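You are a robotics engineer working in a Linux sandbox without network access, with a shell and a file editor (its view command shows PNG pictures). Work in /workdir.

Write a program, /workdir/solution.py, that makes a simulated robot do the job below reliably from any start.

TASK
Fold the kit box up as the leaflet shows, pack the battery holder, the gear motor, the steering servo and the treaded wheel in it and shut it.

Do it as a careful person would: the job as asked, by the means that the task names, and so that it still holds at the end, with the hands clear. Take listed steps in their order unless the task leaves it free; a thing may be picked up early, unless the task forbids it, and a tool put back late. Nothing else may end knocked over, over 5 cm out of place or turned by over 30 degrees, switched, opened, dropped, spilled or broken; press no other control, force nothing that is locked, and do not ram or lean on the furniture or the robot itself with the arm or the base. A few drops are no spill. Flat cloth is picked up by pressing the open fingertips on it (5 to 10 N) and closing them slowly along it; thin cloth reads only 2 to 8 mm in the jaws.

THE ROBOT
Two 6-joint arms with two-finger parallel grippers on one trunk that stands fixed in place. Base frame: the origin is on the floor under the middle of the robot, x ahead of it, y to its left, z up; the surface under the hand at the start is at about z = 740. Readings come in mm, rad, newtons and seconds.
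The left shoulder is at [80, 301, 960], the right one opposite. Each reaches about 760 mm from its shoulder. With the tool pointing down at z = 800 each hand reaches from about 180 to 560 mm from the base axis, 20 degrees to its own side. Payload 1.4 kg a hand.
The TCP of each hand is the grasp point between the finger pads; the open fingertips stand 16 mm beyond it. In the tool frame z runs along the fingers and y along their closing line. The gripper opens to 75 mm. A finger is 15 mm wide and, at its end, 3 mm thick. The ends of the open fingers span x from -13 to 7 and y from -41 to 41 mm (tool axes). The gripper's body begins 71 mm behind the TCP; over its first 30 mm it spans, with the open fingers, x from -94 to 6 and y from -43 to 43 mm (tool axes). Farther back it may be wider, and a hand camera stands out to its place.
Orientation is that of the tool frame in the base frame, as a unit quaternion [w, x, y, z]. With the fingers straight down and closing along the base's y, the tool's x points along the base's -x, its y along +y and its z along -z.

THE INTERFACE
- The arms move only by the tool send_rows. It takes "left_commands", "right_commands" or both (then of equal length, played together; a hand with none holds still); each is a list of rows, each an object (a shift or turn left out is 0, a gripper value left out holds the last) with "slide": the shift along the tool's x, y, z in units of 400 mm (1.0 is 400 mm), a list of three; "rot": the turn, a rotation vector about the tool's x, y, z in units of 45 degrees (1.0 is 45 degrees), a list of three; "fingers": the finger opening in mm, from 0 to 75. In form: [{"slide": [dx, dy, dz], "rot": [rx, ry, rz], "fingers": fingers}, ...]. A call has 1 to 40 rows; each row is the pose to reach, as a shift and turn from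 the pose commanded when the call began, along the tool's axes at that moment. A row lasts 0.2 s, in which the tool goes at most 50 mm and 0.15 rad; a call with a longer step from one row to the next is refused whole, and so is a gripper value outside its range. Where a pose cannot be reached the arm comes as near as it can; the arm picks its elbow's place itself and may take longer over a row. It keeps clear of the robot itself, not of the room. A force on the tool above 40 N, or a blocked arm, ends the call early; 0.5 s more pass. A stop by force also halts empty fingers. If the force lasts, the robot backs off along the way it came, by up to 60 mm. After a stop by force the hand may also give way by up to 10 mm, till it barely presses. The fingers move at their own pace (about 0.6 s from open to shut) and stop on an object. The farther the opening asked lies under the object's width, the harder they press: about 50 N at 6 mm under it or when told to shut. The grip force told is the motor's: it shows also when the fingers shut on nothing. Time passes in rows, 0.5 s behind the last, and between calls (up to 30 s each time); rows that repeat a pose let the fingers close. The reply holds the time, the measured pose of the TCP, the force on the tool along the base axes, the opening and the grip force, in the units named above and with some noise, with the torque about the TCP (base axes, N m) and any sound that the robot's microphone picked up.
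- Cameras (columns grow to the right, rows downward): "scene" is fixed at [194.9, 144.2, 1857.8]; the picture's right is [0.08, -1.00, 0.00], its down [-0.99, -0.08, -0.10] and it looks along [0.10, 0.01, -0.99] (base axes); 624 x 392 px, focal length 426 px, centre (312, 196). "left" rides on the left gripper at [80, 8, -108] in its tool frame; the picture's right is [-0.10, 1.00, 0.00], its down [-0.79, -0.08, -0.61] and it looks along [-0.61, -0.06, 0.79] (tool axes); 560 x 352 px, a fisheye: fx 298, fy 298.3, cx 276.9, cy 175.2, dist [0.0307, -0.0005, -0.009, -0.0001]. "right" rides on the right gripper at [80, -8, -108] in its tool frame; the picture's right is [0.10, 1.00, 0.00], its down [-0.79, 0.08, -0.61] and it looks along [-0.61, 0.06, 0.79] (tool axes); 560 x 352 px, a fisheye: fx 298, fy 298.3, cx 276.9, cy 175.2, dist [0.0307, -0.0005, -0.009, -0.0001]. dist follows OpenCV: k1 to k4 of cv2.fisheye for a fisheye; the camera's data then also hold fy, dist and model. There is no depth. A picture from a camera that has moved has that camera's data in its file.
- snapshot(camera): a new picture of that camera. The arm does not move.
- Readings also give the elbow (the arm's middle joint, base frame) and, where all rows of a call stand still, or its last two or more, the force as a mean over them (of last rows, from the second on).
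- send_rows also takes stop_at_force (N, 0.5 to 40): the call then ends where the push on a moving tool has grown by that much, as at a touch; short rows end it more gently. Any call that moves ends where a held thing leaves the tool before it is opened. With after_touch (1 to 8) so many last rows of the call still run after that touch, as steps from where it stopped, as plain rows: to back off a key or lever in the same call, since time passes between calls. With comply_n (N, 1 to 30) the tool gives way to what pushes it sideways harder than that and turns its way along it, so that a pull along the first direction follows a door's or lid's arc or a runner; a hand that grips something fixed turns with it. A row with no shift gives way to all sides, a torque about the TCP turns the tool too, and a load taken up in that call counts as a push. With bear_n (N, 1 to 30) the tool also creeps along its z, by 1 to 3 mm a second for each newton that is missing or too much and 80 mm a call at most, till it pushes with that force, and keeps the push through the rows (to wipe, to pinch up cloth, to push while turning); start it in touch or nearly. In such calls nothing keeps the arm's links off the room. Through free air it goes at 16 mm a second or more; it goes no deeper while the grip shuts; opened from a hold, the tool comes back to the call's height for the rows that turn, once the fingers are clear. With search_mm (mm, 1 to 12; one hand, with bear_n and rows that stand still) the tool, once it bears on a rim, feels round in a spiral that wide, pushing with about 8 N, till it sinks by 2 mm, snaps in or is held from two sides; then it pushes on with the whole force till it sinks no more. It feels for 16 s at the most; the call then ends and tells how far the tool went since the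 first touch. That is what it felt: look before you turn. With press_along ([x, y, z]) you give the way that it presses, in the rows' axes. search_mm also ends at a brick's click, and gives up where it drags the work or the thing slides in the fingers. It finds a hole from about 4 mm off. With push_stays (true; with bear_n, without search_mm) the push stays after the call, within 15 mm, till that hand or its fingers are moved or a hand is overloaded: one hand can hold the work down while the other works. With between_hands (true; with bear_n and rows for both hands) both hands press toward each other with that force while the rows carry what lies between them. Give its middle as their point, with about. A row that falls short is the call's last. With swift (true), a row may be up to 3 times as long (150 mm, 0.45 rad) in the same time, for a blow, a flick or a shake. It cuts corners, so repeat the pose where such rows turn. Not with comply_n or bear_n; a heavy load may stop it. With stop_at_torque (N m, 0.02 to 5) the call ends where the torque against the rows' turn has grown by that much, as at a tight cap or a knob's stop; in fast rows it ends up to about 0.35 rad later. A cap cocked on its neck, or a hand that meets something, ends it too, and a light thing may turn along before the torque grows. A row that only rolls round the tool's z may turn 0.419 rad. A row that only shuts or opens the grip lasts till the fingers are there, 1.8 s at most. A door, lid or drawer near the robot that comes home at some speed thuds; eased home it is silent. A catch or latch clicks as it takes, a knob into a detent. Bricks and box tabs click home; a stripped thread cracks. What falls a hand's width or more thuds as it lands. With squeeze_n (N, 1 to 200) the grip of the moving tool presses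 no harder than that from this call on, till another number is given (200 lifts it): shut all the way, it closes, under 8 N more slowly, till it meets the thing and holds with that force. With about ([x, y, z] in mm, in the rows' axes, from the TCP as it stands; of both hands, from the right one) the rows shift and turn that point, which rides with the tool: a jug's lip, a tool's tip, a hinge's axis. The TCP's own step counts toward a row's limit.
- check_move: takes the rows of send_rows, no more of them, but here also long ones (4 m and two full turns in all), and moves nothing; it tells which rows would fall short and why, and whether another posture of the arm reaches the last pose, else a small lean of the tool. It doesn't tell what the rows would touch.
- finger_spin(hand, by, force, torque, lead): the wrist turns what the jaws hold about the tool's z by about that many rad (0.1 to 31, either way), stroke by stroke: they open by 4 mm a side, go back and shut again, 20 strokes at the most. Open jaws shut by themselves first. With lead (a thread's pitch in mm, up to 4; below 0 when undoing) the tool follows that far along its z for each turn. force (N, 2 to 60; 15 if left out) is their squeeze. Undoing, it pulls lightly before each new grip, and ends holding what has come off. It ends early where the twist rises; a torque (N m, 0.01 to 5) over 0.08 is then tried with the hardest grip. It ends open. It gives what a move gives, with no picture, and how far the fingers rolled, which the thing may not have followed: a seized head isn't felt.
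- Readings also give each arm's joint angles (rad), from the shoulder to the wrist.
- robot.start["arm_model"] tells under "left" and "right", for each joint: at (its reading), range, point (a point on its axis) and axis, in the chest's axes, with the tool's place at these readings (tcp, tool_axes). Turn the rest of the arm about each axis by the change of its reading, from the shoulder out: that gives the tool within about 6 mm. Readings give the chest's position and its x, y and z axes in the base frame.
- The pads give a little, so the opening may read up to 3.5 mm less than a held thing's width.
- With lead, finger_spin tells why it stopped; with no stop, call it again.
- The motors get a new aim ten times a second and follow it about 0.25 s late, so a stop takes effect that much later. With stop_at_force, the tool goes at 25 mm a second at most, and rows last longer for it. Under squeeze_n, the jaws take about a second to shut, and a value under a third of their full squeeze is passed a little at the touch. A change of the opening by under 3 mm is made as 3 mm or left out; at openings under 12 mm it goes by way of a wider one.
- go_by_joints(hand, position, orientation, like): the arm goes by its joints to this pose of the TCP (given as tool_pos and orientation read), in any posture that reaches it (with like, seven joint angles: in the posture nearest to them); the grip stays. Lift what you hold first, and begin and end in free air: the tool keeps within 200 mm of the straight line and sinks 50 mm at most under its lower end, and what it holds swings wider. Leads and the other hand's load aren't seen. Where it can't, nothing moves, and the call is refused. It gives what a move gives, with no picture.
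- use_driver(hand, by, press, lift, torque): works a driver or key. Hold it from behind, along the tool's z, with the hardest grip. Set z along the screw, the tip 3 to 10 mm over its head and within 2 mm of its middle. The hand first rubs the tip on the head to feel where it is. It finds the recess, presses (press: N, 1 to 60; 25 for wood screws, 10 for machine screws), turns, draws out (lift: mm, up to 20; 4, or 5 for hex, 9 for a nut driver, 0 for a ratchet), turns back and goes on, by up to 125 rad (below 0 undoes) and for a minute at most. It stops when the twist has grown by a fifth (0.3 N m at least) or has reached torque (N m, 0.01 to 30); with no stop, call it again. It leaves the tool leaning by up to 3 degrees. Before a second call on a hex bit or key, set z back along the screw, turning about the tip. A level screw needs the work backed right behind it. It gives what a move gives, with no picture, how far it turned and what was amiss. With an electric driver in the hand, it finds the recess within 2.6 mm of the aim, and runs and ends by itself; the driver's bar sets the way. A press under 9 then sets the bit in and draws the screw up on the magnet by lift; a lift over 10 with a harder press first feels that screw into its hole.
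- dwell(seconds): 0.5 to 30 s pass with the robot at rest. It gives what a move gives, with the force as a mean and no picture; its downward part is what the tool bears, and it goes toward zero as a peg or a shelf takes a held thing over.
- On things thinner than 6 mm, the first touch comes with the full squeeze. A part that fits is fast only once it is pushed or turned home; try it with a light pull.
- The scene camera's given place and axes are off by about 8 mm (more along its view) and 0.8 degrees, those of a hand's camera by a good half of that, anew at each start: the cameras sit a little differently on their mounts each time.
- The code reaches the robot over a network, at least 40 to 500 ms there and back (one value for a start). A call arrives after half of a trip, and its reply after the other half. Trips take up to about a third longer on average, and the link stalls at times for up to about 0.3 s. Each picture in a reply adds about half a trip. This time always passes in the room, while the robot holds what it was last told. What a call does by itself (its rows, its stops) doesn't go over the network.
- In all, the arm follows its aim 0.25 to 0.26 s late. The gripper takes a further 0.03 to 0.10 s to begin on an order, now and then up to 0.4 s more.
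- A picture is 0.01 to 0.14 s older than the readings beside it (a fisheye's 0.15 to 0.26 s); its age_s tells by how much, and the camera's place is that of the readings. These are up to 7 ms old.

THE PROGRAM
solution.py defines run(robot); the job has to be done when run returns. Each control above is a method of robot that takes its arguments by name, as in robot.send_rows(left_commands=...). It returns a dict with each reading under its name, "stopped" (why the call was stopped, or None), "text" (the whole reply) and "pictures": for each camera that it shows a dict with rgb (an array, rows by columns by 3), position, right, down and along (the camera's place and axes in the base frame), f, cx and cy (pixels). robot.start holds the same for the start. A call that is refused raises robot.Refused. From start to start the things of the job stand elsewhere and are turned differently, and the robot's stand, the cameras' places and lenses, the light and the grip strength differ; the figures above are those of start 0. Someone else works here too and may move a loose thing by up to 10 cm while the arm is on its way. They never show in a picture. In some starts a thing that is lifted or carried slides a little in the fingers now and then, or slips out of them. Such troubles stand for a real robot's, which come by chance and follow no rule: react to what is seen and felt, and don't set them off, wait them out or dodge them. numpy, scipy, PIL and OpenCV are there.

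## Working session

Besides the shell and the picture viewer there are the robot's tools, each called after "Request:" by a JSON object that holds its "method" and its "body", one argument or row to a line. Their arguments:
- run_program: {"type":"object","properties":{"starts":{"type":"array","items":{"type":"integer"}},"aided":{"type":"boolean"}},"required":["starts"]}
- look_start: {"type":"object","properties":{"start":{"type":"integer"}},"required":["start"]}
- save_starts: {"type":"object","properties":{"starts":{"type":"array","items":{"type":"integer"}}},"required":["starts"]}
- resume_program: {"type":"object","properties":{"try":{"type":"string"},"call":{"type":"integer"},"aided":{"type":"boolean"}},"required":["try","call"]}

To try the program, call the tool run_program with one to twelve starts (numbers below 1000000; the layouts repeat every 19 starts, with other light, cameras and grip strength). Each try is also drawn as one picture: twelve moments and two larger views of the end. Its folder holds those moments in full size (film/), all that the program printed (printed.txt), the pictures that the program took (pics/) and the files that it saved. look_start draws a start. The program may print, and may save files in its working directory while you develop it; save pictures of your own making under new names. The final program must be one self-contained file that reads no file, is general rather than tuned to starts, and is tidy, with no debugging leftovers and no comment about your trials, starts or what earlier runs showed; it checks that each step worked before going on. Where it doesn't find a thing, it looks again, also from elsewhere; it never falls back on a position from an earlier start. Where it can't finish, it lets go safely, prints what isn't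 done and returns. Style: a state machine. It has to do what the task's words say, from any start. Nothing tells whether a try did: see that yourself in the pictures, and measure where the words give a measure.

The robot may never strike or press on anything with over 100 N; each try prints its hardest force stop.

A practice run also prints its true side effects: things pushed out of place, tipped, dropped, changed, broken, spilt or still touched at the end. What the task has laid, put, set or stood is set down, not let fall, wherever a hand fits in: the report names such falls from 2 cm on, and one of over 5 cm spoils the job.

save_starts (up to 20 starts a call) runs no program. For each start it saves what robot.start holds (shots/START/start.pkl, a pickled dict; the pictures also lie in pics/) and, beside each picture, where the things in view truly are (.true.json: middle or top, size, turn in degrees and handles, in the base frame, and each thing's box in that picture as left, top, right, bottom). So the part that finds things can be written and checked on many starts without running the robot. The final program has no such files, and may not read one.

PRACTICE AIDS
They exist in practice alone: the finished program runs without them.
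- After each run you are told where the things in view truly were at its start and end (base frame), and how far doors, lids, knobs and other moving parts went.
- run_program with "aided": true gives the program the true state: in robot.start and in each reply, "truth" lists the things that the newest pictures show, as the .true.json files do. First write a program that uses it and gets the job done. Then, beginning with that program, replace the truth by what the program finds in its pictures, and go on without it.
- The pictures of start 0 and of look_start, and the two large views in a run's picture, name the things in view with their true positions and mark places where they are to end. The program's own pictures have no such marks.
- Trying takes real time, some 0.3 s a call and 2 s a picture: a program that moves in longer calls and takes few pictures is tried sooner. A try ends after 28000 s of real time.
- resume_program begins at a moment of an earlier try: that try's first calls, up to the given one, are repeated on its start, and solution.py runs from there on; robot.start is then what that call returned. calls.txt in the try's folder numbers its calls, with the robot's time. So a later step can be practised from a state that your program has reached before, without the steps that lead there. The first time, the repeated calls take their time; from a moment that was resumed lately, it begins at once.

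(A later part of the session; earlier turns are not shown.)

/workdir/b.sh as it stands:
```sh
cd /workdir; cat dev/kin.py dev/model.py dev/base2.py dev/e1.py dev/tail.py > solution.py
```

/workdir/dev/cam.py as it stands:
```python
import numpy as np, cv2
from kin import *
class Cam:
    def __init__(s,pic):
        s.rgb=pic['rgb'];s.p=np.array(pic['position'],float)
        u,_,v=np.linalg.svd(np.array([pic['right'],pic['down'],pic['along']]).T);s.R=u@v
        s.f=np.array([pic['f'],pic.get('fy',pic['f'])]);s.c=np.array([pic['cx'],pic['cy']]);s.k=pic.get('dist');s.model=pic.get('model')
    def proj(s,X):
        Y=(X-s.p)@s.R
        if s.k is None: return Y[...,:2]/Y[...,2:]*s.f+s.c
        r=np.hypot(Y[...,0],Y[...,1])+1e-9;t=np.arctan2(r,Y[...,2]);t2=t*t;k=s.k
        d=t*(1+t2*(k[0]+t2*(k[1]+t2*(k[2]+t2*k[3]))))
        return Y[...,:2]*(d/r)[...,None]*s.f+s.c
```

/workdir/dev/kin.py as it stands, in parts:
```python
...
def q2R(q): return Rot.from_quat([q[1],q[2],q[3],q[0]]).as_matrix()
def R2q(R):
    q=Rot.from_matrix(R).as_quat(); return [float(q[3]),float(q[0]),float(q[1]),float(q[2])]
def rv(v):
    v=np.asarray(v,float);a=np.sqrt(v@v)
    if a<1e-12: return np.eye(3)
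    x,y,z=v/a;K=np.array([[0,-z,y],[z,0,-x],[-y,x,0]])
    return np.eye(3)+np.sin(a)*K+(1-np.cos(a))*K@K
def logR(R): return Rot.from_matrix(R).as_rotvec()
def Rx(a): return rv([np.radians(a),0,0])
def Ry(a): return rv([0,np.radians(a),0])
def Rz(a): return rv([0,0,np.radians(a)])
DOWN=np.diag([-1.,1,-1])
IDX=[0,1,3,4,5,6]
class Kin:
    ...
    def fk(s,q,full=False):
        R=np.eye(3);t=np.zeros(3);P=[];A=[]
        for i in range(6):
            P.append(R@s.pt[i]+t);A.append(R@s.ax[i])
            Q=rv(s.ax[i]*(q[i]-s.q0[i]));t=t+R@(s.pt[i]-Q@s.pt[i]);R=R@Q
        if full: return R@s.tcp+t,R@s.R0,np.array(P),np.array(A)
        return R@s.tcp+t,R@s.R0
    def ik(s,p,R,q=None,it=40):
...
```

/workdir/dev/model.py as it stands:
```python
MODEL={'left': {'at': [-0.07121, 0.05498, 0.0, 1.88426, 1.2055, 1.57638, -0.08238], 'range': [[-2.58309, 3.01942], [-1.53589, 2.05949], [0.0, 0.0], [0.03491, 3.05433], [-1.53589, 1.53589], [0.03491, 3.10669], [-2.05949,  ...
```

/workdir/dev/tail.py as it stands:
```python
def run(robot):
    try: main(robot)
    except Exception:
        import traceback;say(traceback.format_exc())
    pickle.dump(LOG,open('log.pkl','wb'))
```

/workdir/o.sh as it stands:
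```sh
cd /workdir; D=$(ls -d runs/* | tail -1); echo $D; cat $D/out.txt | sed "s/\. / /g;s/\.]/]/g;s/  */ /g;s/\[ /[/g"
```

```bash
cd /workdir
cat > dev/clear.py <<'E'
from kin import *;from model import MODEL
KS={n:Kin(MODEL[n]) for n in MODEL}
T=np.array([[0,0,0,15],[-10,0,-39,27],[-70,30,-88,22],[-70,-30,-88,22],[-10,28,-90,22],[-10,-28,-90,22],[95,0,-112,22],[37,0,-111,12],[-46,0,-132,35.]])
def spheres(n,tip,R):
    p=tip-R@[1,0,16];q,m=KS[n].ik(p,R);P=KS[n].fk(q,True)[2]
    return np.vstack([p+T[:,:3]@R.T,P[4],P[3],P[3]*.75+P[2]*.25,P[3]*.5+P[2]*.5]),np.r_[T[:,3],48,59,35,35],m
def clear(lt,lR,rt,rR):
    A,r,m1=spheres('left',np.array(lt,float),lR);B,_,m2=spheres('right',np.array(rt,float),rR)
    d=np.linalg.norm(A[:,None]-B,axis=2)-r[:,None]-r;i=np.unravel_index(d.argmin(),d.shape)
    body=lambda C:int((np.hypot(np.maximum(C[:,0]-165,0),np.maximum(abs(C[:,2]-900)-10,0))-r).min())
    return f'clr {int(d.min())} {tuple(map(int,i))} body {body(A)} {body(B)} lim {m1:.2f} {m2:.2f}'
if __name__=='__main__':
    c=np.array([345,-70,740.])
    for lean in (25,35):
      HL=Rz(-90)@Ry(-lean)@DOWN
      for yaw in (90,-90):
        for p in ((-143,-55,0),(-50,-55,10),(143,-55,0),(50,-55,10),(-64,-39,30),(64,-39,30),(0,-40,50)):
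            print(lean,yaw,p,clear(c+[0,45,3],HL,c+p,Rz(yaw)@DOWN))
E
cd dev; python3 clear.py
```

```text
25 90 (-143, -55, 0) clr 36 (3, 9) body 126 2 lim 1.23 0.66
25 90 (-50, -55, 10) clr -35 (9, 9) body 126 84 lim 1.23 0.94
25 90 (143, -55, 0) clr 37 (9, 10) body 126 222 lim 1.23 0.60
25 90 (50, -55, 10) clr -25 (2, 2) body 126 181 lim 1.23 0.84
25 90 (-64, -39, 30) clr -33 (3, 3) body 126 65 lim 1.23 0.95
25 90 (64, -39, 30) clr -33 (2, 2) body 126 192 lim 1.23 0.72
25 90 (0, -40, 50) clr -55 (9, 9) body 126 128 lim 1.23 0.79
25 -90 (-143, -55, 0) clr 69 (3, 6) body 126 2 lim 1.23 -0.25
25 -90 (-50, -55, 10) clr -17 (3, 6) body 126 84 lim 1.23 -0.02
25 -90 (143, -55, 0) clr 67 (9, 6) body 126 229 lim 1.23 0.19
25 -90 (50, -55, 10) clr -17 (2, 6) body 126 181 lim 1.23 0.12
25 -90 (-64, -39, 30) clr 7 (8, 6) body 126 65 lim 1.23 -0.10
25 -90 (64, -39, 30) clr -13 (9, 6) body 126 192 lim 1.23 0.09
25 -90 (0, -40, 50) clr -35 (9, 6) body 126 128 lim 1.23 0.02
35 90 (-143, -55, 0) clr 38 (3, 9) body 114 2 lim 1.08 0.66
35 90 (-50, -55, 10) clr -9 (9, 9) body 114 84 lim 1.08 0.94
35 90 (143, -55, 0) clr 47 (2, 2) body 114 222 lim 1.08 0.60
35 90 (50, -55, 10) clr -8 (2, 2) body 114 181 lim 1.08 0.84
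35 90 (-64, -39, 30) clr -28 (3, 3) body 114 65 lim 1.08 0.95
35 90 (64, -39, 30) clr -28 (2, 2) body 114 192 lim 1.08 0.72
35 90 (0, -40, 50) clr -26 (9, 9) body 114 128 lim 1.08 0.79
35 -90 (-143, -55, 0) clr 69 (3, 6) body 114 2 lim 1.08 -0.25
35 -90 (-50, -55, 10) clr -20 (3, 6) body 114 84 lim 1.08 -0.02
35 -90 (143, -55, 0) clr 69 (2, 6) body 114 229 lim 1.08 0.19
35 -90 (50, -55, 10) clr -20 (2, 6) body 114 181 lim 1.08 0.12
35 -90 (-64, -39, 30) clr 1 (3, 6) body 114 65 lim 1.08 -0.10
35 -90 (64, -39, 30) clr -7 (9, 6) body 114 192 lim 1.08 0.09
35 -90 (0, -40, 50) clr -23 (9, 6) body 114 128 lim 1.08 0.02
```

```bash
cd /workdir/dev && cat > t7.py <<'E'
from clear import *
c=np.array([345,-70,740.])
for lean in (30,38):
  HL=Rz(-90)@Ry(-lean)@DOWN
  for wl in (0,15):
    for hx,p in ((25,(-48,-60,5)),(-25,(48,-60,5))):
        print(lean,wl,p,clear(c+[hx,60,3],HL,c+p,Rx(wl)@Rz(90)@DOWN))
  for p in ((-64,-39,30),(64,-39,30)): print(lean,p,clear(c+[0,110,3],HL,c+p,Rx(0)@Rz(90)@DOWN),clear(c+[0,110,3],HL,c+p,Rz(45)@DOWN))
  print(clear(c+[0,60,3],HL,c+[0,-65,30],DOWN))
E
python3 t7.py
```

```text
30 0 (-48, -60, 5) clr 1 (3, 9) body 143 87 lim 1.14 0.93
30 0 (48, -60, 5) clr 1 (2, 2) body 99 180 lim 1.01 0.86
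30 15 (-48, -60, 5) clr 26 (3, 3) body 143 83 lim 1.14 0.74
30 15 (48, -60, 5) clr 26 (2, 2) body 99 177 lim 1.01 0.97
30 (-64, -39, 30) clr 24 (3, 3) body 122 65 lim 0.96 0.95 clr 24 (3, 2) body 122 27 lim 0.96 0.92
30 (64, -39, 30) clr 24 (2, 2) body 122 192 lim 0.96 0.72 clr 48 (2, 2) body 122 155 lim 0.96 0.66
clr 45 (2, 4) body 121 64 lim 1.11 0.85
38 0 (-48, -60, 5) clr 12 (3, 9) body 134 87 lim 1.02 0.93
38 0 (48, -60, 5) clr 17 (2, 2) body 88 180 lim 0.89 0.86
38 15 (-48, -60, 5) clr 43 (3, 3) body 134 83 lim 1.02 0.74
38 15 (48, -60, 5) clr 43 (2, 2) body 88 177 lim 0.89 0.97
38 (-64, -39, 30) clr 42 (3, 3) body 112 65 lim 0.87 0.95 clr 41 (3, 2) body 112 27 lim 0.87 0.92
38 (64, -39, 30) clr 42 (2, 2) body 112 192 lim 0.87 0.72 clr 62 (2, 2) body 112 155 lim 0.87 0.66
clr 63 (2, 4) body 111 64 lim 0.99 0.85
```

```bash
cd /workdir && cat > dev/base3.py <<'E'
import cv2, pickle, time
np.set_printoptions(suppress=True,precision=1,linewidth=170)
KP=np.array([80,80,80,10,10,10.])
LAG=np.radians([.25,.75,.45,.3,.4,.3])
OUT=open('out.txt','w');LOG=[];TRUE={}
def say(*a): print(*a,file=OUT,flush=True)
def V(*a): return np.array(a,float)
cosd=lambda a:np.cos(np.radians(a));sind=lambda a:np.sin(np.radians(a))
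SH={'left side':'Ls','right side':'Rs','left front ear':'Lfe','right front ear':'Rfe','left back ear':'Lbe','right back ear':'Rbe','front wall':'Fw','wall top':'Top','inner wall':'In','back wall':'Bw','lid':'Lid','lid flap':'Flap','left lid wing':'Lw','right lid wing':'Rw'}
SHOWN={}
def state(r,full=False):
    o=[]
    for t in r.get('truth',[]):
        if t['name']=='kit box': k='box';TRUE[k]=t;v=(*t['centre'],t['yaw'],t['tilt'])
        elif 'now' in t: k=SH[t['name'][8:]];TRUE[k]=t['now'];v=(t['now'],)
        else: TRUE[t['name']]=t;continue
        if full or np.abs(np.array(v)-SHOWN.get(k,0)).max()>1.05: SHOWN[k]=np.array(v);o.append(k+'='+','.join(f'{x:.0f}' for x in v))
    return ' '.join(sorted(o))
class Arm:
    def __init__(s,robot,name):
        s.r=robot;s.n=name;s.K=Kin(MODEL[name]);s.upd(robot.start);s.cp=s.p.copy();s.cR=s.R.copy();s.qd=s.q.copy();s.qc=s.q.copy();s.lag=np.zeros(6);s.F=np.zeros(3);s.dp=s.p.copy();s.dR=s.R.copy();s.pt=V(1,0,16);s.B=np.eye(3);s.b=np.zeros(3);s.f=s.open
    def upd(s,r):
        s.p=np.array(r[s.n+'_tool_pos']);s.R=q2R(r[s.n+'_orientation']);s.last=r;s.q=s.K.ik(s.p,s.R,np.array(r[s.n+'_joint angles'])[IDX])[0];s.open=r[s.n+'_opening']
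    def frame(s): t=TRUE['box'];s.B,s.b=Rz(t['yaw']),V(*t['centre'][:2],740)
    @property
    def tip(s): return s.B.T@(s.p+s.R@s.pt-s.b)
    @property
    def aim(s): return s.B.T@(s.dp+s.dR@s.pt-s.b)
    def plan(s,way,step=30,f=None):
        "way: list of (tip, R, force, fingers) in the box frame"
        out=[]
        if f is not None: s.f=f
        for w in way:
            if np.isscalar(w[0]): w=(w,)
            w=list(w)+[None]*3
            t1=s.B@np.array(w[0],float)+s.b;R1=s.dR if w[1] is None else s.B@w[1];F1=np.zeros(3) if w[2] is None else s.B@np.array(w[2],float);f0=s.f;f1=f0 if w[3] is None else w[3]
            t0,R0,F0=s.dp+s.dR@s.pt,s.dR,s.F;rot=logR(R1@R0.T)
            n=max(1,int(np.ceil(max(np.linalg.norm(t1-t0)/step,np.linalg.norm(t1-t0)/42+np.linalg.norm(rot)/0.11+np.linalg.norm((F1-F0)*[1,1,.3])/2))))
            for k in range(1,n+1):
                a=k/n;R=rv(rot*a)@R0;t=t0+(t1-t0)*a;F=F0+(F1-F0)*a
                q,m=s.K.ik(t-R@s.pt,R,s.qd)
                if m<0.01: raise RuntimeError(f'unreachable {s.n} {t} {np.degrees(q)}')
                s.lag=np.clip(s.lag+(q-s.qd)*4,-LAG,LAG);s.qd=q
                _,_,P,A=s.K.fk(q,True)
                s.qc=q+s.lag+np.cross(A,t-P)@F/1000/KP
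                out.append((*s.K.fk(s.qc),f0+(f1-f0)*a))
            s.dp,s.dR,s.F,s.f=t1-R1@s.pt,R1,F1,f1
        return out
    def force(s):
        _,_,P,A=s.K.fk(s.q,True);J=np.cross(A,s.p+s.R@s.pt-P)/1000/KP[:,None]
        return s.B.T@np.linalg.lstsq(J/LAG[:,None],(s.qc-s.q-s.lag)/LAG,rcond=None)[0]
    def way(s,way,step=30,f=None,tag='',**kw): return play({s:s.plan(way,step,f)},tag,**kw)
    def go(s,t,R=None,F=None,**kw): return s.way([(t,R,F)],**kw)
    def snap(s,c=None):
        r=s.r.snapshot(camera=c or s.n);LOG.append(('snap',c or s.n,s.last,r));say('snap',state(r));return r
def play(plans,tag='',**kw):
    n=max(map(len,plans.values()))
    for i in range(0,n,40):
        cmd={}
        for s,P in plans.items():
            rows=[P[min(k,len(P)-1)] for k in range(i,min(n,i+40))]
            cmd[s.n+'_commands']=[dict(slide=list(s.cR.T@(p-s.cp)/400),rot=list(logR(s.cR.T@R)/(np.pi/4)),fingers=float(min(f,75))) for p,R,f in rows];s.cp,s.cR=rows[-1][:2]
        r=s.r.send_rows(**cmd,**kw);LOG.append(('move',r))
        if 'out of reach' in r['text'] or r['stopped']: break
    for s in plans:
        s.upd(r);st=state(r) if tag is not None else ''
        extra=[l for l in r['text'].split('\n') if l and not l.startswith(('left_','right_','chest','time')) and 'allow a turn' not in l]
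        if tag is not None or extra: say(f'#{len(LOG)}',s.n[0],tag,s.aim.round(),'e',(s.tip-s.aim).round(),'F',s.force(),f'o{s.open:.0f}' if s.open>1 else '',st,r['stopped'] or '',extra or '')
    if 'out of reach' in r['text']: raise RuntimeError('reach')
    return r
def sync(h,dz=0):
    r=h.r.go_by_joints(hand=h.n,position=[float(v) for v in h.p+[0,0,dz]],orientation=R2q(h.R));LOG.append(('sync',r));h.cp=h.p+[0,0,dz];h.cR=h.R;h.dp=h.cp.copy();h.dR=h.R;h.upd(r);h.qd=h.q.copy();h.F=np.zeros(3)
E
sed -i 's/base2/base3/' b.sh
cat > dev/e1.py <<'E'
UP=V(0,0,1)
def hold(h,x,y,Q,f=60,F=20,z=3):
    h.frame();h.pt=V(5,0,16);h.way([h.aim*[1,1,0]+UP*max(75,h.aim[2]),((x,y,75),Q,None,f),(x,y,20)],tag=None);h.way([(x,y,z),((x,y,z),None,(0,0,-F))],step=8,tag='hold')
def arc(H,u,r,a,off=0):
    e=u*cosd(a)+UP*sind(a);n=u*sind(a)-UP*cosd(a)
    return H+r*e+off*n,e,n
def lift(h,H,u,l,Q,N,angs,Ft=2):
    h.frame();h.pt=V(1,0,16);h.pt=h.pt-3*(Q.T@u)
    p=H*[1,1,0]+u*l
    h.way([h.aim*[1,1,0]+UP*max(75,h.aim[2]),(p+u*7+UP*75,Q,None,0),p+u*7+UP*15],tag=None)
    h.go(p+u*6,F=-2*UP,step=4);z=h.tip[2]
    h.way([(p+UP*z,None,-u-2*UP),(p+UP*z,None,-N*u-2*UP),(p+UP*z,None,-N*u-.5*UP)],step=2,tag='edge')
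    d=(h.tip-p)@u*u+UP*z;a0=0
    for a1 in angs:
        w=[]
        for a in np.linspace(a0,a1,int((a1-a0)/4)+2)[1:]:
            t,e,n=arc(H,u,l,a,1.5);w.append((t+d,None,-N*e*np.interp(a,[25,70],[1,.4])-n*Ft*min(1,a/10)))
        h.way(w,tag=a1);a0=a1
    return d
def main(robot):
    L=Arm(robot,'left');R=Arm(robot,'right');state(robot.start)
    R.go((300,-330,860),DOWN,tag=None)
    for sg in (-1,1):
        hold(L,-25*sg,60,Rz(-90)@Ry(-33)@DOWN)
        H=V(86.5*sg,-50,1.5);u=V(sg,0,0)
        d=lift(R,H,u,48.5,Rz(90)@DOWN,5,(8,16,24,35,50,70))
        R.go(R.aim+u*10);R.go(R.aim+u*30+UP*20)
E
sh b.sh
```

```text
(no output)
```

Request:
{"method": "run_program", "body": {
  "starts": [3],
  "aided": true
}}

```text
start 3: the program ran to its end; ended at 36 s after 18 calls; force stops 0; side effects: kit box is still touched; picture: runs/019_start3/film.png
truly, at the start (base frame, mm): kit box middle [357.0, -132.0, 741.0], turned -9.0 degrees; battery holder middle [438.0, -417.0, 749.0], turned 53.0 degrees; kit box inside top [357.0, -130.0, 743.0], turned -9.0 degrees; gear motor middle [441.0, 262.0, 749.0], turned -70.0 degrees; steering servo middle [284.0, 199.0, 749.0], turned -140.0 degrees; treaded wheel middle [612.0, -343.0, 749.0], turned 178.0 degrees; kit box left lid wing middle [291.0, 91.0, 741.0], turned to 0.0 degrees (shut 90.0, open 0.0); kit box left back ear middle [265.0, -11.0, 741.0], turned to 0.0 degrees (shut 90.0, open 0.0); kit box lid middle [390.0, 72.0, 741.0], turned to 0.0 degrees (shut 90.0, open 0.0); kit box back wall middle [374.0, -27.0, 741.0], turned to -0.0 degrees (shut 90.0, open 0.0); kit box lid flap middle [405.0, 167.0, 741.0], turned to 0.0 degrees (shut 90.0, open 0.0); kit box left side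 middle [248.0, -114.0, 741.0], turned to 0.0 degrees (shut 90.0, open 0.0); kit box right lid wing middle [489.0, 59.0, 741.0], turned to 0.0 degrees (shut 90.0, open 0.0); kit box right back ear middle [483.0, -45.0, 741.0], turned to 0.0 degrees (shut 90.0, open 0.0); kit box right side middle [466.0, -149.0, 741.0], turned to 0.0 degrees (shut 90.0, open 0.0); kit box left front ear middle [231.0, -220.0, 741.0], turned to -0.0 degrees (shut 90.0, open 0.0)
truly, at the end (base frame, mm): kit box middle [362.0, -131.0, 741.0], turned -7.0 degrees; battery holder middle [438.0, -417.0, 749.0], turned 53.0 degrees; kit box inside top [362.0, -129.0, 743.0], turned -7.0 degrees; gear motor middle [441.0, 262.0, 749.0], turned -70.0 degrees; steering servo middle [284.0, 199.0, 749.0], turned -140.0 degrees; treaded wheel middle [612.0, -343.0, 749.0], turned 178.0 degrees; kit box back wall middle [375.0, -26.0, 742.0], turned to 0.0 degrees (shut 90.0, open 0.0); kit box left back ear middle [265.0, -13.0, 742.0], turned to 1.2 degrees (shut 90.0, open 0.0); kit box front wall middle [349.0, -236.0, 742.0], turned to 0.1 degrees (shut 90.0, open 0.0); kit box left side middle [252.0, -117.0, 742.0], turned to 0.8 degrees (shut 90.0, open 0.0); kit box wall top middle [346.0, -263.0, 742.0], turned to -0.1 degrees (shut 90.0, open 0.0); kit box lid middle [387.0, 74.0, 742.0], turned to -0.0 degrees (shut 90.0, open 0.0); kit box right back ear middle [484.0, -40.0, 742.0], turned to 1.2 degrees (shut 90.0, open 0.0); kit box inner wall middle [342.0, -290.0, 742.0], turned to -0.0 degrees (shut 90.0, open 0.0); kit box left front ear middle [239.0, -224.0, 742.0], turned to -0.0 degrees (shut 90.0, open 0.0); kit box right side middle [472.0, -144.0, 742.0], turned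 to 0.1 degrees (shut 90.0, open 0.0)
truly, parts that move: kit box left lid wing turns from 90 (shut) to 0 (open) degrees: 0 at the start, 0 to 0 on the way, -0 at the end; kit box left back ear turns from 90 (shut) to 0 (open) degrees: 0 at the start, 0 to 1.5 on the way, 1.2 at the end; kit box lid turns from 90 (shut) to 0 (open) degrees: 0 at the start, -0.3 to 0 on the way, -0 at the end; kit box back wall turns from 90 (shut) to 0 (open) degrees: -0 at the start, -0 to 1.9 on the way, 0 at the end; kit box lid flap turns from 90 (shut) to 0 (open) degrees: 0 at the start, 0 to 0 on the way, 0 at the end; kit box left side turns from 90 (shut) to 0 (open) degrees: 0 at the start, 0 to 3.8 on the way, 0.8 at the end; kit box right lid wing turns from 90 (shut) to 0 (open) degrees: 0 at the start, 0 to 0 on the way, 0 at the end; kit box right back ear turns from 90 (shut) to 0 (open) degrees: 0 at the start, 0 to 1.7 on the way, 1.2 at the end
```

```bash
cd /workdir && sh o.sh | cut -c1-200
```

```text
runs/019_start3
#3 l hold [25 60 3] e [-5 4 2] F [0.5 -0.8 -20.5] o60 
#5 r [-141 -50 0] e [-4 -2 0] F [0.6 -0.1 -2.1] 
#6 r edge [-135 -50 0] e [4 0 0] F [4.4 0.2 -1.2] box=359,-133,741,-9,0 
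#7 r 8 [-131 -50 7] e [3 -3 1] F [4.4 0.8 1.3] Bw=2 Lbe=2 Ls=4 Rbe=2 box=361,-135,744,-8,2 
#8 r 16 [-129 -50 14] e [28 15 6] F [1.5 -0.4 -1.8] Bw=0 Ls=1 box=361,-135,742,-7,0 
#9 r 24 [-127 -50 20] e [29 16 4] F [0.6 -0.4 1 ] 
#10 r 35 [-123 -50 28] e [27 12 3] F [-0.3 0.1 2.9] 
#11 r 50 [-115 -50 38] e [21 9 2] F [-0.2 0.1 1 ] 
#12 r 70 [-100 -50 47] e [16 7 2] F [0.2 -0.2 -1.4] 
#13 r [-110 -50 47] e [1 1 -0] F [-0.3 -0 1.5] 
#14 r [-140 -50 67] e [-1 -1 0] F [0 0.1 1.1] 
#16 l hold [-25 60 3] e [-6 2 3] F [0.6 -0.8 -20.1] o60 box=359,-131,741,-7,0 
#17 r None [142 -50 15] e [-159 -10 71] F [14.3 7.4 35.8] stopped in row 9 (right hand): the arm was blocked; the commanded pose is now the measured one ['the right forearm leant on something, up to 1
#18 r [141 -50 0] e [-160 -9 79] F [13.9 6.7 33.5] box=362,-131,741,-7,0 ['right hand out of reach, approached as far as the arm can: row 4 (row 4: the arm would meet the other arm; short by 4.0 mm an
Traceback (most recent call last):
 File "solution.py", line 143, in run
 try: main(robot)
 ~~~~^^^^^^^
 File "solution.py", line 140, in main
 d=lift(R,H,u,48.5,Rz(90)@DOWN,5,(8,16,24,35,50,70))
 File "solution.py", line 125, in lift
 h.go(p+u*6,F=-2*UP,step=4);z=h.tip[2]
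 ~~~~^^^^^^^^^^^^^^^^^^^^^^
 File "solution.py", line 95, in go
 def go(s,t,R=None,F=None,**kw): return s.way([(t,R,F)],**kw)
 ~~~~~^^^^^^^^^^^^^^^^
 File "solution.py", line 94, in way
 def way(s,way,step=30,f=None,tag='',**kw): return play({s:s.plan(way,step,f)},tag,**kw)
 ~~~~^^^^^^^^^^^^^^^^^^^^^^^^^^^^^^^^^
 File "solution.py", line 111, in play
 if 'out of reach' in r['text']: raise RuntimeError('reach')
 ^^^^^^^^^^^^^^^^^^^^^^^^^^^
RuntimeError: reach
```

```bash
cd /workdir && python3 - <<'E'
s=open('dev/base3.py').read()
s=s.replace("class Arm:","""BALLS=np.array([[0,0,0,10],[-10,0,-39,25],[-70,30,-88,22],[-70,-30,-88,22],[-10,28,-90,22],[-10,-28,-90,22],[95,0,-112,22],[37,0,-111,12],[-46,0,-132,35.]])
RAD=np.r_[BALLS[:,3],48,59,35,35];ARMS={}
class Arm:
    def balls(s,q):
        p,R,P,_=s.K.fk(q,True)
        return np.vstack([p+BALLS[:,:3]@R.T,P[4],P[3],P[3]*.75+P[2]*.25,P[3]*.5+P[2]*.5])
    def clear(s,q):
        o=ARMS['left' if s.n=='right' else 'right']
        return (np.linalg.norm(s.balls(q)[:,None]-o.balls(o.qd),axis=2)-RAD[:,None]-RAD).min()""")
s=s.replace("s.r=robot;s.n=name;","s.r=robot;s.n=name;ARMS[name]=s;s.clr=99;")
s=s.replace("                s.lag=np.clip","                s.clr=min(s.clr,s.clear(q))\n                if s.clr<0: raise RuntimeError(f'clash {s.n} {t} {s.clr}')\n                s.lag=np.clip")
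s=s.replace("st,r['stopped'] or '',extra or '')","st,f'clr{s.clr:.0f}' if s.clr<25 else '',r['stopped'] or '',extra or '');s.clr=99")
s=s.replace("    if 'out of reach' in r['text']: raise RuntimeError('reach')\n    return r","    if 'out of reach' in r['text'] or (r['stopped'] and not kw): raise RuntimeError('reach')\n    return r")
open('dev/base3.py','w').write(s)
E
cat > dev/dry.py <<'E'
# dry run of solution.py with an ideal robot: finds reach/clash errors without the simulator
import sys,pickle,os,numpy as np,json
os.makedirs('/tmp/dry',exist_ok=True);S=sys.argv[1];st=pickle.load(open(f'/workdir/shots/{int(S)%19}/start.pkl','rb'))
st['truth']=json.load(open(f'/workdir/shots/{int(S)%19}/pics/000_scene.true.json'))['things']
src=open('/workdir/solution.py').read();os.chdir('/tmp/dry');G={};exec(compile(src,'solution.py','exec'),G)
class Rb:
    start=st;Refused=ValueError
    def __init__(s): s.r=dict(st);s.r['text']='';s.r['stopped']=None;s.K={n:G['Kin'](G['MODEL'][n]) for n in('left','right')}
    def put(s,n,p,R):
        s.r[n+'_tool_pos']=p;s.r[n+'_orientation']=G['R2q'](R);q=np.array(s.r[n+'_joint angles']);q[G['IDX']]=s.K[n].ik(p,R,q[G['IDX']])[0];s.r[n+'_joint angles']=q
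    def send_rows(s,**k):
        for n in('left','right'):
            if n+'_commands' in k:
                rows=k[n+'_commands'];a=np.array([[0]*6]+[r['slide']+r['rot'] for r in rows])
                assert np.linalg.norm(np.diff(a[:,:3],axis=0),axis=1).max()*400<50,'step'
                Rs=[G['rv'](x*np.pi/4) for x in a[:,3:]];assert max(np.linalg.norm(G['logR'](A.T@B)) for A,B in zip(Rs,Rs[1:]))<.15,'turn'
                R=G['q2R'](s.r[n+'_orientation']);p=np.array(s.r[n+'_tool_pos']);q=np.array(s.r[n+'_joint angles'])[G['IDX']]
                for x,Q in zip(a,Rs):
                    q,m=s.K[n].ik(p+R@x[:3]*400,R@Q,q);assert m>0,('cmd unreachable',n,p+R@x[:3]*400,np.degrees(q))
                s.put(n,p+R@a[-1,:3]*400,R@Rs[-1]);s.r[n+'_opening']=rows[-1]['fingers']
        return dict(s.r)
    def snapshot(s,**k): return dict(s.r)
    dwell=snapshot
    def go_by_joints(s,hand,position,orientation): s.put(hand,np.array(position),G['q2R'](orientation));return dict(s.r)
G['run'](Rb());o=open('out.txt').read()
print(o[o.index('Traceback')-300:][-900:] if 'Traceback' in o else 'dry ok '+' | '.join(l[:30]+l[l.index('clr'):] for l in o.split('\n') if 'clr' in l)[:600])
E
cat > dev/e1.py <<'E'
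UP=V(0,0,1)
def hold(h,x,y,Q,f=60,F=20,z=3):
    h.frame();h.pt=V(5,0,16);h.way([h.aim*[1,1,0]+UP*max(75,h.aim[2]),((x,y,75),Q,None,f),(x,y,20)],tag=None);h.way([(x,y,z),((x,y,z),None,(0,0,-F))],step=8,tag='hold')
def arc(H,u,r,a,off=0):
    e=u*cosd(a)+UP*sind(a);n=u*sind(a)-UP*cosd(a)
    return H+r*e+off*n,e,n
def lift(h,H,u,l,Q,N,angs,Ft=2):
    h.frame();h.pt=V(1,37.5*np.sign((Q.T@u)[1]),16)
    p=H*[1,1,0]+u*l
    h.way([h.aim*[1,1,0]+UP*max(75,h.aim[2]),(p+u*7+UP*75,Q,None,75),p+u*7+UP*15],tag=None)
    h.go(p+u*6,F=-2*UP,step=4);z=h.tip[2]
    h.way([(p+UP*z,None,-u-2*UP),(p+UP*z,None,-N*u-2*UP),(p+UP*z,None,-N*u-.5*UP)],step=2,tag='edge')
    d=(h.tip-p)@u*u+UP*z;a0=0
    for a1 in angs:
        w=[]
        for a in np.linspace(a0,a1,int((a1-a0)/4)+2)[1:]:
            t,e,n=arc(H,u,l,a,1.5);w.append((t+d,None,-N*e*np.interp(a,[25,70],[1,.4])-n*Ft*min(1,a/10)))
        h.way(w,tag=a1);a0=a1
    return d
def main(robot):
    L=Arm(robot,'left');R=Arm(robot,'right');state(robot.start)
    for sg in (1,-1):
        R.frame();R.way([R.aim+UP*10,((0,-220,100),Rz(45)@DOWN)],tag=None)
        hold(L,-40*sg,40,Rz(-90)@Ry(-33)@DOWN,F=25)
        H=V(86.5*sg,-30,1.5);u=V(sg,0,0)
        R.go((140*sg,-200,100),Rz(90)@DOWN,tag=None)
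        d=lift(R,H,u,48.5,Ry(4*sg)@Rz(90)@DOWN,7,(4,8,12,16,24,35,50))
        R.go(R.aim+u*10);R.go(R.aim+u*30+UP*20)
E
sh b.sh; python3 dev/dry.py 3
```

```text
^^^^^^^^^^^^^^^^^^^^^
RuntimeError: clash right [ 420.6 -172.4  728.1] -11.07447410169641
```

```bash
cd /workdir && python3 - <<'E'
s=open('dev/dry.py').read()
s=s.replace("R=G['q2R'](s.r[n+'_orientation']);p=np.array(s.r[n+'_tool_pos']);","p,R=s.c.get(n,(np.array(s.r[n+'_tool_pos']),G['q2R'](s.r[n+'_orientation'])));")
s=s.replace("s.put(n,p+R@a[-1,:3]*400,R@Rs[-1]);","s.c[n]=p+R@a[-1,:3]*400,R@Rs[-1];s.put(n,G['ARMS'][n].dp,G['ARMS'][n].dR);")
s=s.replace("start=st;","start=st;c={};").replace("s.put(hand,np.array(position),G['q2R'](orientation));","s.c.pop(hand,0);s.put(hand,np.array(position),G['q2R'](orientation));")
s=s.replace("print(o[o.index('Traceback')-300:][-900:] if","print(o[:o.index('Traceback')][-200:]+'\\n'.join(l for l in o[o.index('Traceback'):].split('\\n') if '^^' not in l and 'File' not in l)[-700:] if")
open('dev/dry.py','w').write(s)
E
python3 dev/dry.py 3
```

```text
dry ok #14 r 50 [119. -30.  38.] e [0clr24   | #22 r  [-141.  -30.    0.] e [clr25   | #28 r 24 [-131.  -30.   20.] eclr23   | #29 r 35 [-127.  -30.   28.] eclr17   | #30 r 50 [-119.  -30.   38.] eclr8   | #31 r  [-129.  -30.   38.] e [clr10  
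```

Request:
{"method": "run_program", "body": {
  "starts": [3],
  "aided": true
}}

```text
start 3: the program ran to its end; ended at 28 s after 14 calls; force stops 0; side effects: kit box is still touched; picture: runs/020_start3/film.png
truly, at the start (base frame, mm): kit box middle [357.0, -132.0, 741.0], turned -9.0 degrees; battery holder middle [438.0, -417.0, 749.0], turned 53.0 degrees; kit box inside top [357.0, -130.0, 743.0], turned -9.0 degrees; gear motor middle [441.0, 262.0, 749.0], turned -70.0 degrees; steering servo middle [284.0, 199.0, 749.0], turned -140.0 degrees; treaded wheel middle [612.0, -343.0, 749.0], turned 178.0 degrees; kit box left lid wing middle [291.0, 91.0, 741.0], turned to 0.0 degrees (shut 90.0, open 0.0); kit box left back ear middle [265.0, -11.0, 741.0], turned to 0.0 degrees (shut 90.0, open 0.0); kit box lid middle [390.0, 72.0, 741.0], turned to 0.0 degrees (shut 90.0, open 0.0); kit box back wall middle [374.0, -27.0, 741.0], turned to -0.0 degrees (shut 90.0, open 0.0); kit box lid flap middle [405.0, 167.0, 741.0], turned to 0.0 degrees (shut 90.0, open 0.0); kit box left side middle [248.0, -114.0, 741.0], turned to 0.0 degrees (shut 90.0, open 0.0); kit box right lid wing middle [489.0, 59.0, 741.0], turned to 0.0 degrees (shut 90.0, open 0.0); kit box right back ear middle [483.0, -45.0, 741.0], turned to 0.0 degrees (shut 90.0, open 0.0); kit box right side middle [466.0, -149.0, 741.0], turned to 0.0 degrees (shut 90.0, open 0.0); kit box left front ear middle [231.0, -220.0, 741.0], turned to -0.0 degrees (shut 90.0, open 0.0)
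truly, at the end (base frame, mm): kit box middle [357.0, -133.0, 741.0], turned -10.0 degrees; battery holder middle [438.0, -417.0, 749.0], turned 53.0 degrees; kit box inside top [357.0, -131.0, 743.0], turned -10.0 degrees; gear motor middle [441.0, 262.0, 749.0], turned -70.0 degrees; steering servo middle [284.0, 199.0, 749.0], turned -140.0 degrees; treaded wheel middle [612.0, -343.0, 749.0], turned 178.0 degrees; kit box right side middle [466.0, -151.0, 742.0], turned to 0.8 degrees (shut 90.0, open 0.0); kit box back wall middle [374.0, -28.0, 742.0], turned to 0.0 degrees (shut 90.0, open 0.0); kit box right front ear middle [448.0, -257.0, 742.0], turned to -0.0 degrees (shut 90.0, open 0.0); kit box left back ear middle [265.0, -11.0, 742.0], turned to 0.0 degrees (shut 90.0, open 0.0); kit box left side middle [248.0, -114.0, 742.0], turned to 0.0 degrees (shut 90.0, open 0.0); kit box front wall middle [339.0, -237.0, 742.0], turned to 0.0 degrees (shut 90.0, open 0.0); kit box wall top middle [334.0, -264.0, 742.0], turned to -0.0 degrees (shut 90.0, open 0.0); kit box right back ear middle [483.0, -47.0, 742.0], turned to 0.0 degrees (shut 90.0, open 0.0); kit box lid middle [391.0, 71.0, 742.0], turned to -0.0 degrees (shut 90.0, open 0.0); kit box inner wall middle [330.0, -291.0, 742.0], turned to -0.0 degrees (shut 90.0, open 0.0)
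truly, parts that move: kit box left lid wing turns from 90 (shut) to 0 (open) degrees: 0 at the start, 0 to 0 on the way, 0 at the end; kit box left back ear turns from 90 (shut) to 0 (open) degrees: 0 at the start, 0 to 0 on the way, 0 at the end; kit box lid turns from 90 (shut) to 0 (open) degrees: 0 at the start, 0 to 0 on the way, -0 at the end; kit box back wall turns from 90 (shut) to 0 (open) degrees: -0 at the start, -0 to -0 on the way, 0 at the end; kit box lid flap turns from 90 (shut) to 0 (open) degrees: 0 at the start, 0 to 0 on the way, 0 at the end; kit box left side turns from 90 (shut) to 0 (open) degrees: 0 at the start, 0 to 0 on the way, 0 at the end; kit box right lid wing turns from 90 (shut) to 0 (open) degrees: 0 at the start, 0 to 0 on the way, 0 at the end; kit box right back ear turns from 90 (shut) to 0 (open) degrees: 0 at the start, 0 to 0 on the way, 0 at the end
```

```bash
cd /workdir && sh o.sh | cut -c1-200 | grep -v '^ '
```

```text
runs/020_start3
#3 l hold [-40 40 3] e [-8 6 -3] F [0 0.2 -23.2] o60 
#6 r [141 -30 0] e [-5 -1 -2] F [0.3 0 -1.8] o75 
#7 r edge [135 -30 -2] e [-6 -1 0] F [-6.3 -0.1 -0.5] o75 
#8 r 4 [129 -30 1] e [-0 -1 -2] F [-7 0.1 0.9] o75 Rs=2 
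#9 r 8 [129 -30 5] e [-1 -1 -3] F [-7.3 0.2 1.8] o75 Rs=4 
#10 r 12 [128 -30 8] e [-0 -1 -3] F [-7.9 0.3 3 ] o75 Rs=8 
#11 r 16 [128 -30 11] e [0 -2 -6] F [-8.4 0.4 4 ] o75 
#12 r 24 [126 -30 18] e [1 -2 -8] F [-9 0.6 4.8] o75 Rs=14 
#13 r 35 [121 -30 26] e [-14 -10 -12] F [-5.3 1.3 2.9] o74 Rs=1 
#14 r 50 [113 -30 35] e [-6 -11 -21] F [-4.9 2 5.4] o74 clr22 ['right hand out of reach, approached as far as the arm can: row 4 (row 4: the arm would meet the other arm; short by 4.0 mm and 0.017 rad
Traceback (most recent call last):
RuntimeError: reach
```

```bash
cd /workdir && cat runs/015_start9/out.txt | sed "s/\. / /g;s/\.]/]/g;s/  */ /g;s/\[ /[/g;s/o0 box.*t0//" | cut -c1-90 | sed -n '2,44p' | awk '{printf "%s %s %s %s %s | ", $2,$11,$12,$13,$NF}'; echo; cat runs/013_start9/out.txt | sed "s/\. / /g;s/\.]/]/g;s/  */ /g;s/\[ /[/g;s/ box.*t0//" | cut -c1-80 | head -24
```

```text
[311 3 -2.7] Lfe=17 Rbe=1 | 22 [0.2 0.2 0.1] Rbe=1 | 35 F [0 0.8 Rbe=1 | 48 [0.3 0.8 -0.2] Rbe=1 | 60 [0.4 0.9 0.2] Rbe=1 | 50 [0.3 1 -0.4] Rbe=1 | 40 [0.2 0.8 -0.3] Rbe=1 | 15 [-0 -0.2 0.5] Rbe=1 | 34 [-0 -0.4 0.8] Rbe=1 | 52 [0 -0.5 1.2] Rbe=1 | 71 [-0 0.2 0.8] Rbe=1 | 90 [-0.1 0.5 0.6] Rbe=1 | 80 [0.2 0.2 0.7] Rbe=1 | 70 [0.2 0.4 0.3] Rbe=1 | 25 [-0.2 -0.5 0.4] Rbe=1 | 49 [-0.1 -0.5 0.7] Rbe=1 | 72 [0.2 0.4 0 Rbe=1 | 96 [0.1 -0.3 0.9] Rbe=1 | 120 [0.2 0.1 0.6] Rbe=1 | 110 [0 1.2 -0.7] Rbe=1 | 100 [-0.3 1.6 -1 Rbe=1 | 40 [-0.3 -0.6 0.5] Rbe=1 | [311 -0.6 2.6] Lfe=61 Rbe=1 | 66 [-0.1 0.3 -0.5] Rbe=1 | 92 [-0.1 0.5 -0.8] Rbe=1 | 119 [0.1 -0 0.9] Rbe=1 | 145 [0.2 0.1 0.8] Rbe=1 | 135 [0.3 0.4 0.1] Rbe=1 | 125 [-0.2 0.2 -0.6] Rbe=1 | 50 [0.4 -0.7 1.9] Rbe=1 | [311 [0.1 -0 1 Rbe=1 | 79 F [-0 0 Rbe=1 | 108 [0.2 0 1.1] Rbe=1 | 136 [0.2 0.2 -0.7] Rbe=1 | 165 [0.2 0 -0.2] Rbe=1 | 155 [-0.1 0.1 -2.5] Rbe=1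 | 145 [0.2 -0 1.1] Rbe=1 | 60 [-0.1 0.2 -0.4] Rbe=1 | box[419,    Rbe=1 | -113,    Rbe=1 | -113,    Rbe=1 | -113,    Rbe=1 | 
r [311 -264 830] err [-3.8 1.2 -2.5] F [0.5 -1.1 3.7] o30 
l [346 -13 800] err [-1.8 -0.2 -1.9] F [-0.2 0.8 1.7] o70 
l [346 -13 742] err [-0.4 0.3 6 ] F [1.3 -1.8 -4.5] o70 
l [346 -13 742] err [-3.4 1.5 2.3] F [1.4 -1.5 -19.6] o70 
r [311 -259 748] err [-1.7 0.9 -3.4] F [0.2 -0.3 1.4] o30 
r [311 -257 740] err [-1.5 -1.4 1 ] F [0.1 0.5 -3.7] o30 
r [310 -252 741] err [-1.7 0.5 0.8] F [0.2 4.1 -1.6] o31 
r 10 [310 -251 751] err [-1.5 -0 -1.4] F [0.1 3.8 0 ] o31 Lfe=8 
r 20 [310 -248 761] err [-1.2 -0.7 -1.1] F [0.1 3.7 -0.1] o31 Lfe=18 
r 30 [310 -244 770] err [1.8 10.6 -0 ] F [0 1.1 -0.5] o30 Lfe=5 
r 40 [310 -238 778] err [2.2 9.9 -0.2] F [-0.1 0.9 -1.5] o30 Lfe=5 
r 50 [310 -231 785] err [2.2 8.8 -1.9] F [-0.2 0.2 -0.9] o30 Lfe=5 
r 60 [310 -223 791] err [1.9 6.8 -3 ] F [-0.2 0.1 -0.9] o30 Lfe=5 
r [310 -223 791] err [0.3 -0 1.5] F [0 -0.2 0.6] o30 Lfe=5 
r [311 -264 770] err [-0.6 -1 -1.2] F [-0 -0 1] o0 Lfe=5 
snap Lfe=5
r (-110, 30) [305 -224 770] err [-0.6 0.8 -0.2] F [0.1 -0.3 0.8] o0 Lfe=5 
r (-100, 30) [305 -214 770] err [1.5 0.3 1.6] F [-0.1 0.4 -1.6] o0 Lfe=5 
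r (-90, 30) [305 -204 770] err [2.3 1.2 0.7] F [-0.2 -0.2 0.1] o0 Lfe=5 
r (-80, 30) [304 -194 770] err [-0.2 -0.2 -2 ] F [-0.1 -0.2 0.8] o0 Lfe=5 
r (-85, 30) [305 -199 770] err [-3.1 -0.3 -2.8] F [0.3 -0.5 2.1] o0 Lfe=5 
r (-90, 30) [305 -204 770] err [-2.4 -0.5 -2.6] F [0.2 -0.4 1.8] o0 Lfe=5 
r (-100, 30) [305 -214 770] err [-1.8 -0.5 0.4] F [0.2 0.2 -0.4] o0 Lfe=5 
r (-135, 30) [305 -249 770] err [-1.6 -1.4 -0.1] F [0.1 0.2 0.3] o0 Lfe=5 
```

```bash
cd /workdir
cat dev/t4.py
```

```text
import sys;sys.path.insert(0,'dev')
from cam import *
import pickle
from scipy.optimize import least_squares
np.set_printoptions(suppress=True,precision=2,linewidth=150)
TP=pickle.load(open('dev/trueposes.pkl','rb'))
half=[(0,-180.5),(30,-180.5),(32,-183.5),(62,-183.5),(64,-180.5),(81,-180.5),(83,-136.5),(83,-129.5),(86.5,-129.5),(86.5,-81.5),(88.5,-78.2),(88.5,-136.5),(123,-136.5),(132.5,-119),(132.5,-78.2),(135,-78.2),(135,78.2),(132.5,78.2),(132.5,115),(123,132.3),(88.5,132.3),(88.5,78.2),(86.5,81.5),(86.5,129.5),(82,129.5),(82,135),(95,141),(110,156),(119,178),(119,260),(82,274),(82,282.5),(75,282.5),(65,321.5),(0,321.5)]
out=np.array(half+[(-x,y) for x,y in half[::-1]],float)
slots=[np.array([(a,-73),(b,-73),(b,-78),(a,-78),(a,-73)],float) for a,b in ((29.5,65),(-65,-29.5))]
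P=[];N=[]
for poly in [out]+slots:
  for a,b in zip(poly[:-1],poly[1:]):
    l=np.linalg.norm(b-a)
    if l<4 or (85<abs(a[0])<90 and 85<abs(b[0])<90): continue
    n=max(1,int(l/3));d=(b-a)/l
    for k in range(n):P.append([*(a+(b-a)*(k+.5)/n),3]);N.append([d[1],-d[0],0])
P=np.array(P);N=np.array(N)
LOG=pickle.load(open('runs/003_start0/log.pkl','rb'))
B=Rz(TP[0][2]);b=np.array([*TP[0][:2],740])
ims=[];res=[]
for last,r in LOG[7:15]:
    c=Cam(r['pictures']['left']);c.p=B.T@(c.p-b);c.R=B.T@c.R;p0,R0=c.p.copy(),c.R.copy()
    im=cv2.GaussianBlur(c.rgb.astype('f4'),(0,0),.7);f=(im[...,0]-im[...,2]);dark=cv2.dilate((im.sum(2)<170).astype('u1'),np.ones((3,3))).astype('f4')
    dark=cv2.dilate(cv2.morphologyEx(dark,cv2.MORPH_OPEN,np.ones((9,9))),np.ones((5,5)))
    for W in (30,25,20,15,10,6,4,3,3):
        u=c.proj(P);t=c.proj(P+np.cross([0,0,1],N))-u;n=np.c_[t[:,1],-t[:,0]];n/=np.linalg.norm(n,axis=1)[:,None];n*=np.sign(((c.proj(P+N)-u)*n).sum(1))[:,None]
        ss=np.arange(-W,W+.01,.25);U=(u[:,None]+n[:,None]*ss[None,:,None]).astype('f4')
        g=lambda U,f:cv2.remap(f,U[...,0],U[...,1],cv2.INTER_LINEAR,borderMode=cv2.BORDER_REPLICATE)
        G=(g((U-n[:,None]).astype('f4'),f)-g((U+n[:,None]).astype('f4'),f))*(1-g(U,dark))*((U>2)&(U<[557,349])).all(2)
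        k=G.argmax(1);ok=G.max(1)>15;tg=U[np.arange(len(k)),k]
        p1,R1=c.p.copy(),c.R.copy()
        def fun(x):
            c.p=p1+x[:3];c.R=rv(x[3:]/200)@R1
            return ((c.proj(P[ok])-tg[ok])*n[ok]).sum(1)
        s=least_squares(fun,np.zeros(6),loss='cauchy',f_scale=W/5);e=fun(s.x)
    dR=c.R@R0.T;tp=B.T@(np.array(last['left_tool_pos'])-b)
    print(ok.sum(),np.median(abs(e)).round(2),'rot',np.degrees(B@logR(dR)),'tcp err',B@(c.p+dR@(tp-p0)-tp),np.array(last['left_joint angles'])[IDX])
    x,y=np.meshgrid(np.arange(-150,150,1/3),np.arange(340,-200,-1/3));X=np.stack([x,y,0*x+3],-1)
    u=c.proj(X).astype('f4');w=cv2.remap(1-cv2.dilate(dark,np.ones((9,9))),u[...,0],u[...,1],cv2.INTER_NEAREST)/np.linalg.norm(X-c.p,axis=2)**8
    ims.append((cv2.remap(c.rgb,u[...,0],u[...,1],cv2.INTER_CUBIC,borderMode=cv2.BORDER_REPLICATE)[...,::-1],w))
im=(sum(a*w[...,None] for a,w in ims)/(sum(w for a,w in ims)[...,None]+1e-40)).astype('u1')
for poly in [out]+slots: cv2.polylines(im,[np.c_[(poly[:,0]+150)*3,(340-poly[:,1])*3].round().astype('i4')],False,(0,255,0),1)
cv2.imwrite('view/a.png',np.rot90(im))
```

```bash
cd /workdir && python3 - <<'E'
s=open('dev/base3.py').read()
s=s.replace("s.F=np.zeros(3)","s.F=np.zeros(6)").replace("h.F=np.zeros(3)","h.F=np.zeros(6)")
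s=s.replace("F1=np.zeros(3) if w[2] is None else s.B@np.array(w[2],float);","F1=np.zeros(6) if w[2] is None else (np.r_[w[2],0,0,0][:6].reshape(2,3)@s.B.T).ravel();")
s=s.replace("(F1-F0)*[1,1,.3]","(F1-F0)*[.5,.5,.15,.002,.002,.002]").replace("np.cross(A,t-P)@F/1000/KP","(np.cross(A,t-P)@F[:3]+A@F[3:])/1000/KP")
s=s.replace("(s.tip-s.aim).round(),","(s.tip-s.aim).round(),np.degrees(s.B.T@logR(s.R@s.dR.T)),")
open('dev/base3.py','w').write(s)
E
cat > dev/e1.py <<'E'
UP=V(0,0,1)
def hold(h,x,y,Q,f=60,F=20,z=3):
    h.frame();h.pt=V(5,0,16);h.way([h.aim*[1,1,0]+UP*max(75,h.aim[2]),((x,y,75),Q,None,f),(x,y,20)],tag=None);h.way([(x,y,z),((x,y,z),None,(0,0,-F))],step=8,tag='hold')
def arc(H,u,r,a,off=0):
    e=u*cosd(a)+UP*sind(a);n=u*sind(a)-UP*cosd(a)
    return H+r*e+off*n,e,n
def crack(h,H,u,l,Q,angs,N=12,P=22):
    h.frame();h.pt=V(1,0,16);ax=np.cross(u,UP)
    Q=rv(-ax*.04)@Q;m=H+u*(l+5-37.5)
    h.way([h.aim*[1,1,0]+UP*max(75,h.aim[2]),(m+UP*75,Q,None,75),m+UP*10],tag='over',squeeze_n=200)
    h.way([m,(m,None,-P*UP)],step=4,tag='down')
    h.go(h.tip,h.B.T@h.R,-P*UP,tag='settle')
    h.way([(h.aim,None,-P*UP)]*3,f=0,squeeze_n=N,tag='squeeze')
    o=h.open;m=h.tip;Q=h.B.T@h.R
    Bp=H+u*(l-o)+UP*1.5;A0=arc(H,u,l,0,1.5)[0];t0=np.arctan2(-3,o);a0=0
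    for a1 in angs:
        w=[]
        for a in np.linspace(a0,a1,int((a1-a0)/6)+2)[1:]:
            A=arc(H,u,l,a,1.5)[0];t=np.arctan2((A-Bp)[2],(A-Bp)@u)
            w.append((m+(A-A0)/2,rv(ax*(t-t0))@Q,np.r_[-P*UP,ax*(P*o/2*np.cos(t)+400*min(1,a/12))]))
        h.way(w,tag=a1);a0=a1
    h.way([(h.aim,None,np.r_[-P*UP,ax*P*o/2*np.cos(t)])]*3,f=75,tag='open')
    h.go(h.aim+u*12+UP*3,tag='off');h.go(h.aim+u*10+UP*30,Q,tag='off')
def main(robot):
    L=Arm(robot,'left');R=Arm(robot,'right');state(robot.start)
    L.go((300,250,860),DOWN,tag=None)
    for sg in (1,-1):
        H=V(86.5*sg,-10,1.5);u=V(sg,0,0)
        crack(R,H,u,48.5,Rz(90)@DOWN,(10,20,30,45,60))
E
sh b.sh; python3 dev/dry.py 3
```

```text
 0. -0.] F [ -0.   0. -22.] o75    
#4 r settle [102. -10.   2.] e [0. 0. 0.] [-0. -0.  0.] F [ -0.   0. -22.] o75    
#5 r squeeze [102. -10.   2.] e [0. 0. 0.] [-0. -0.  0.] F [ -0.   0. -22.]     
Traceback (most recent call last):
RuntimeError: unreachable right [ 456.7 -157.9  741.8] [ 19.7  77.7  36.   89.7  77.5 -63.9]
```

```bash
cd /workdir && sed -i 's/o=h.open;m=h.tip/o=max(h.open,62);m=h.tip/' dev/e1.py && sh b.sh; python3 dev/dry.py 3
```

```text
dry ok 
```

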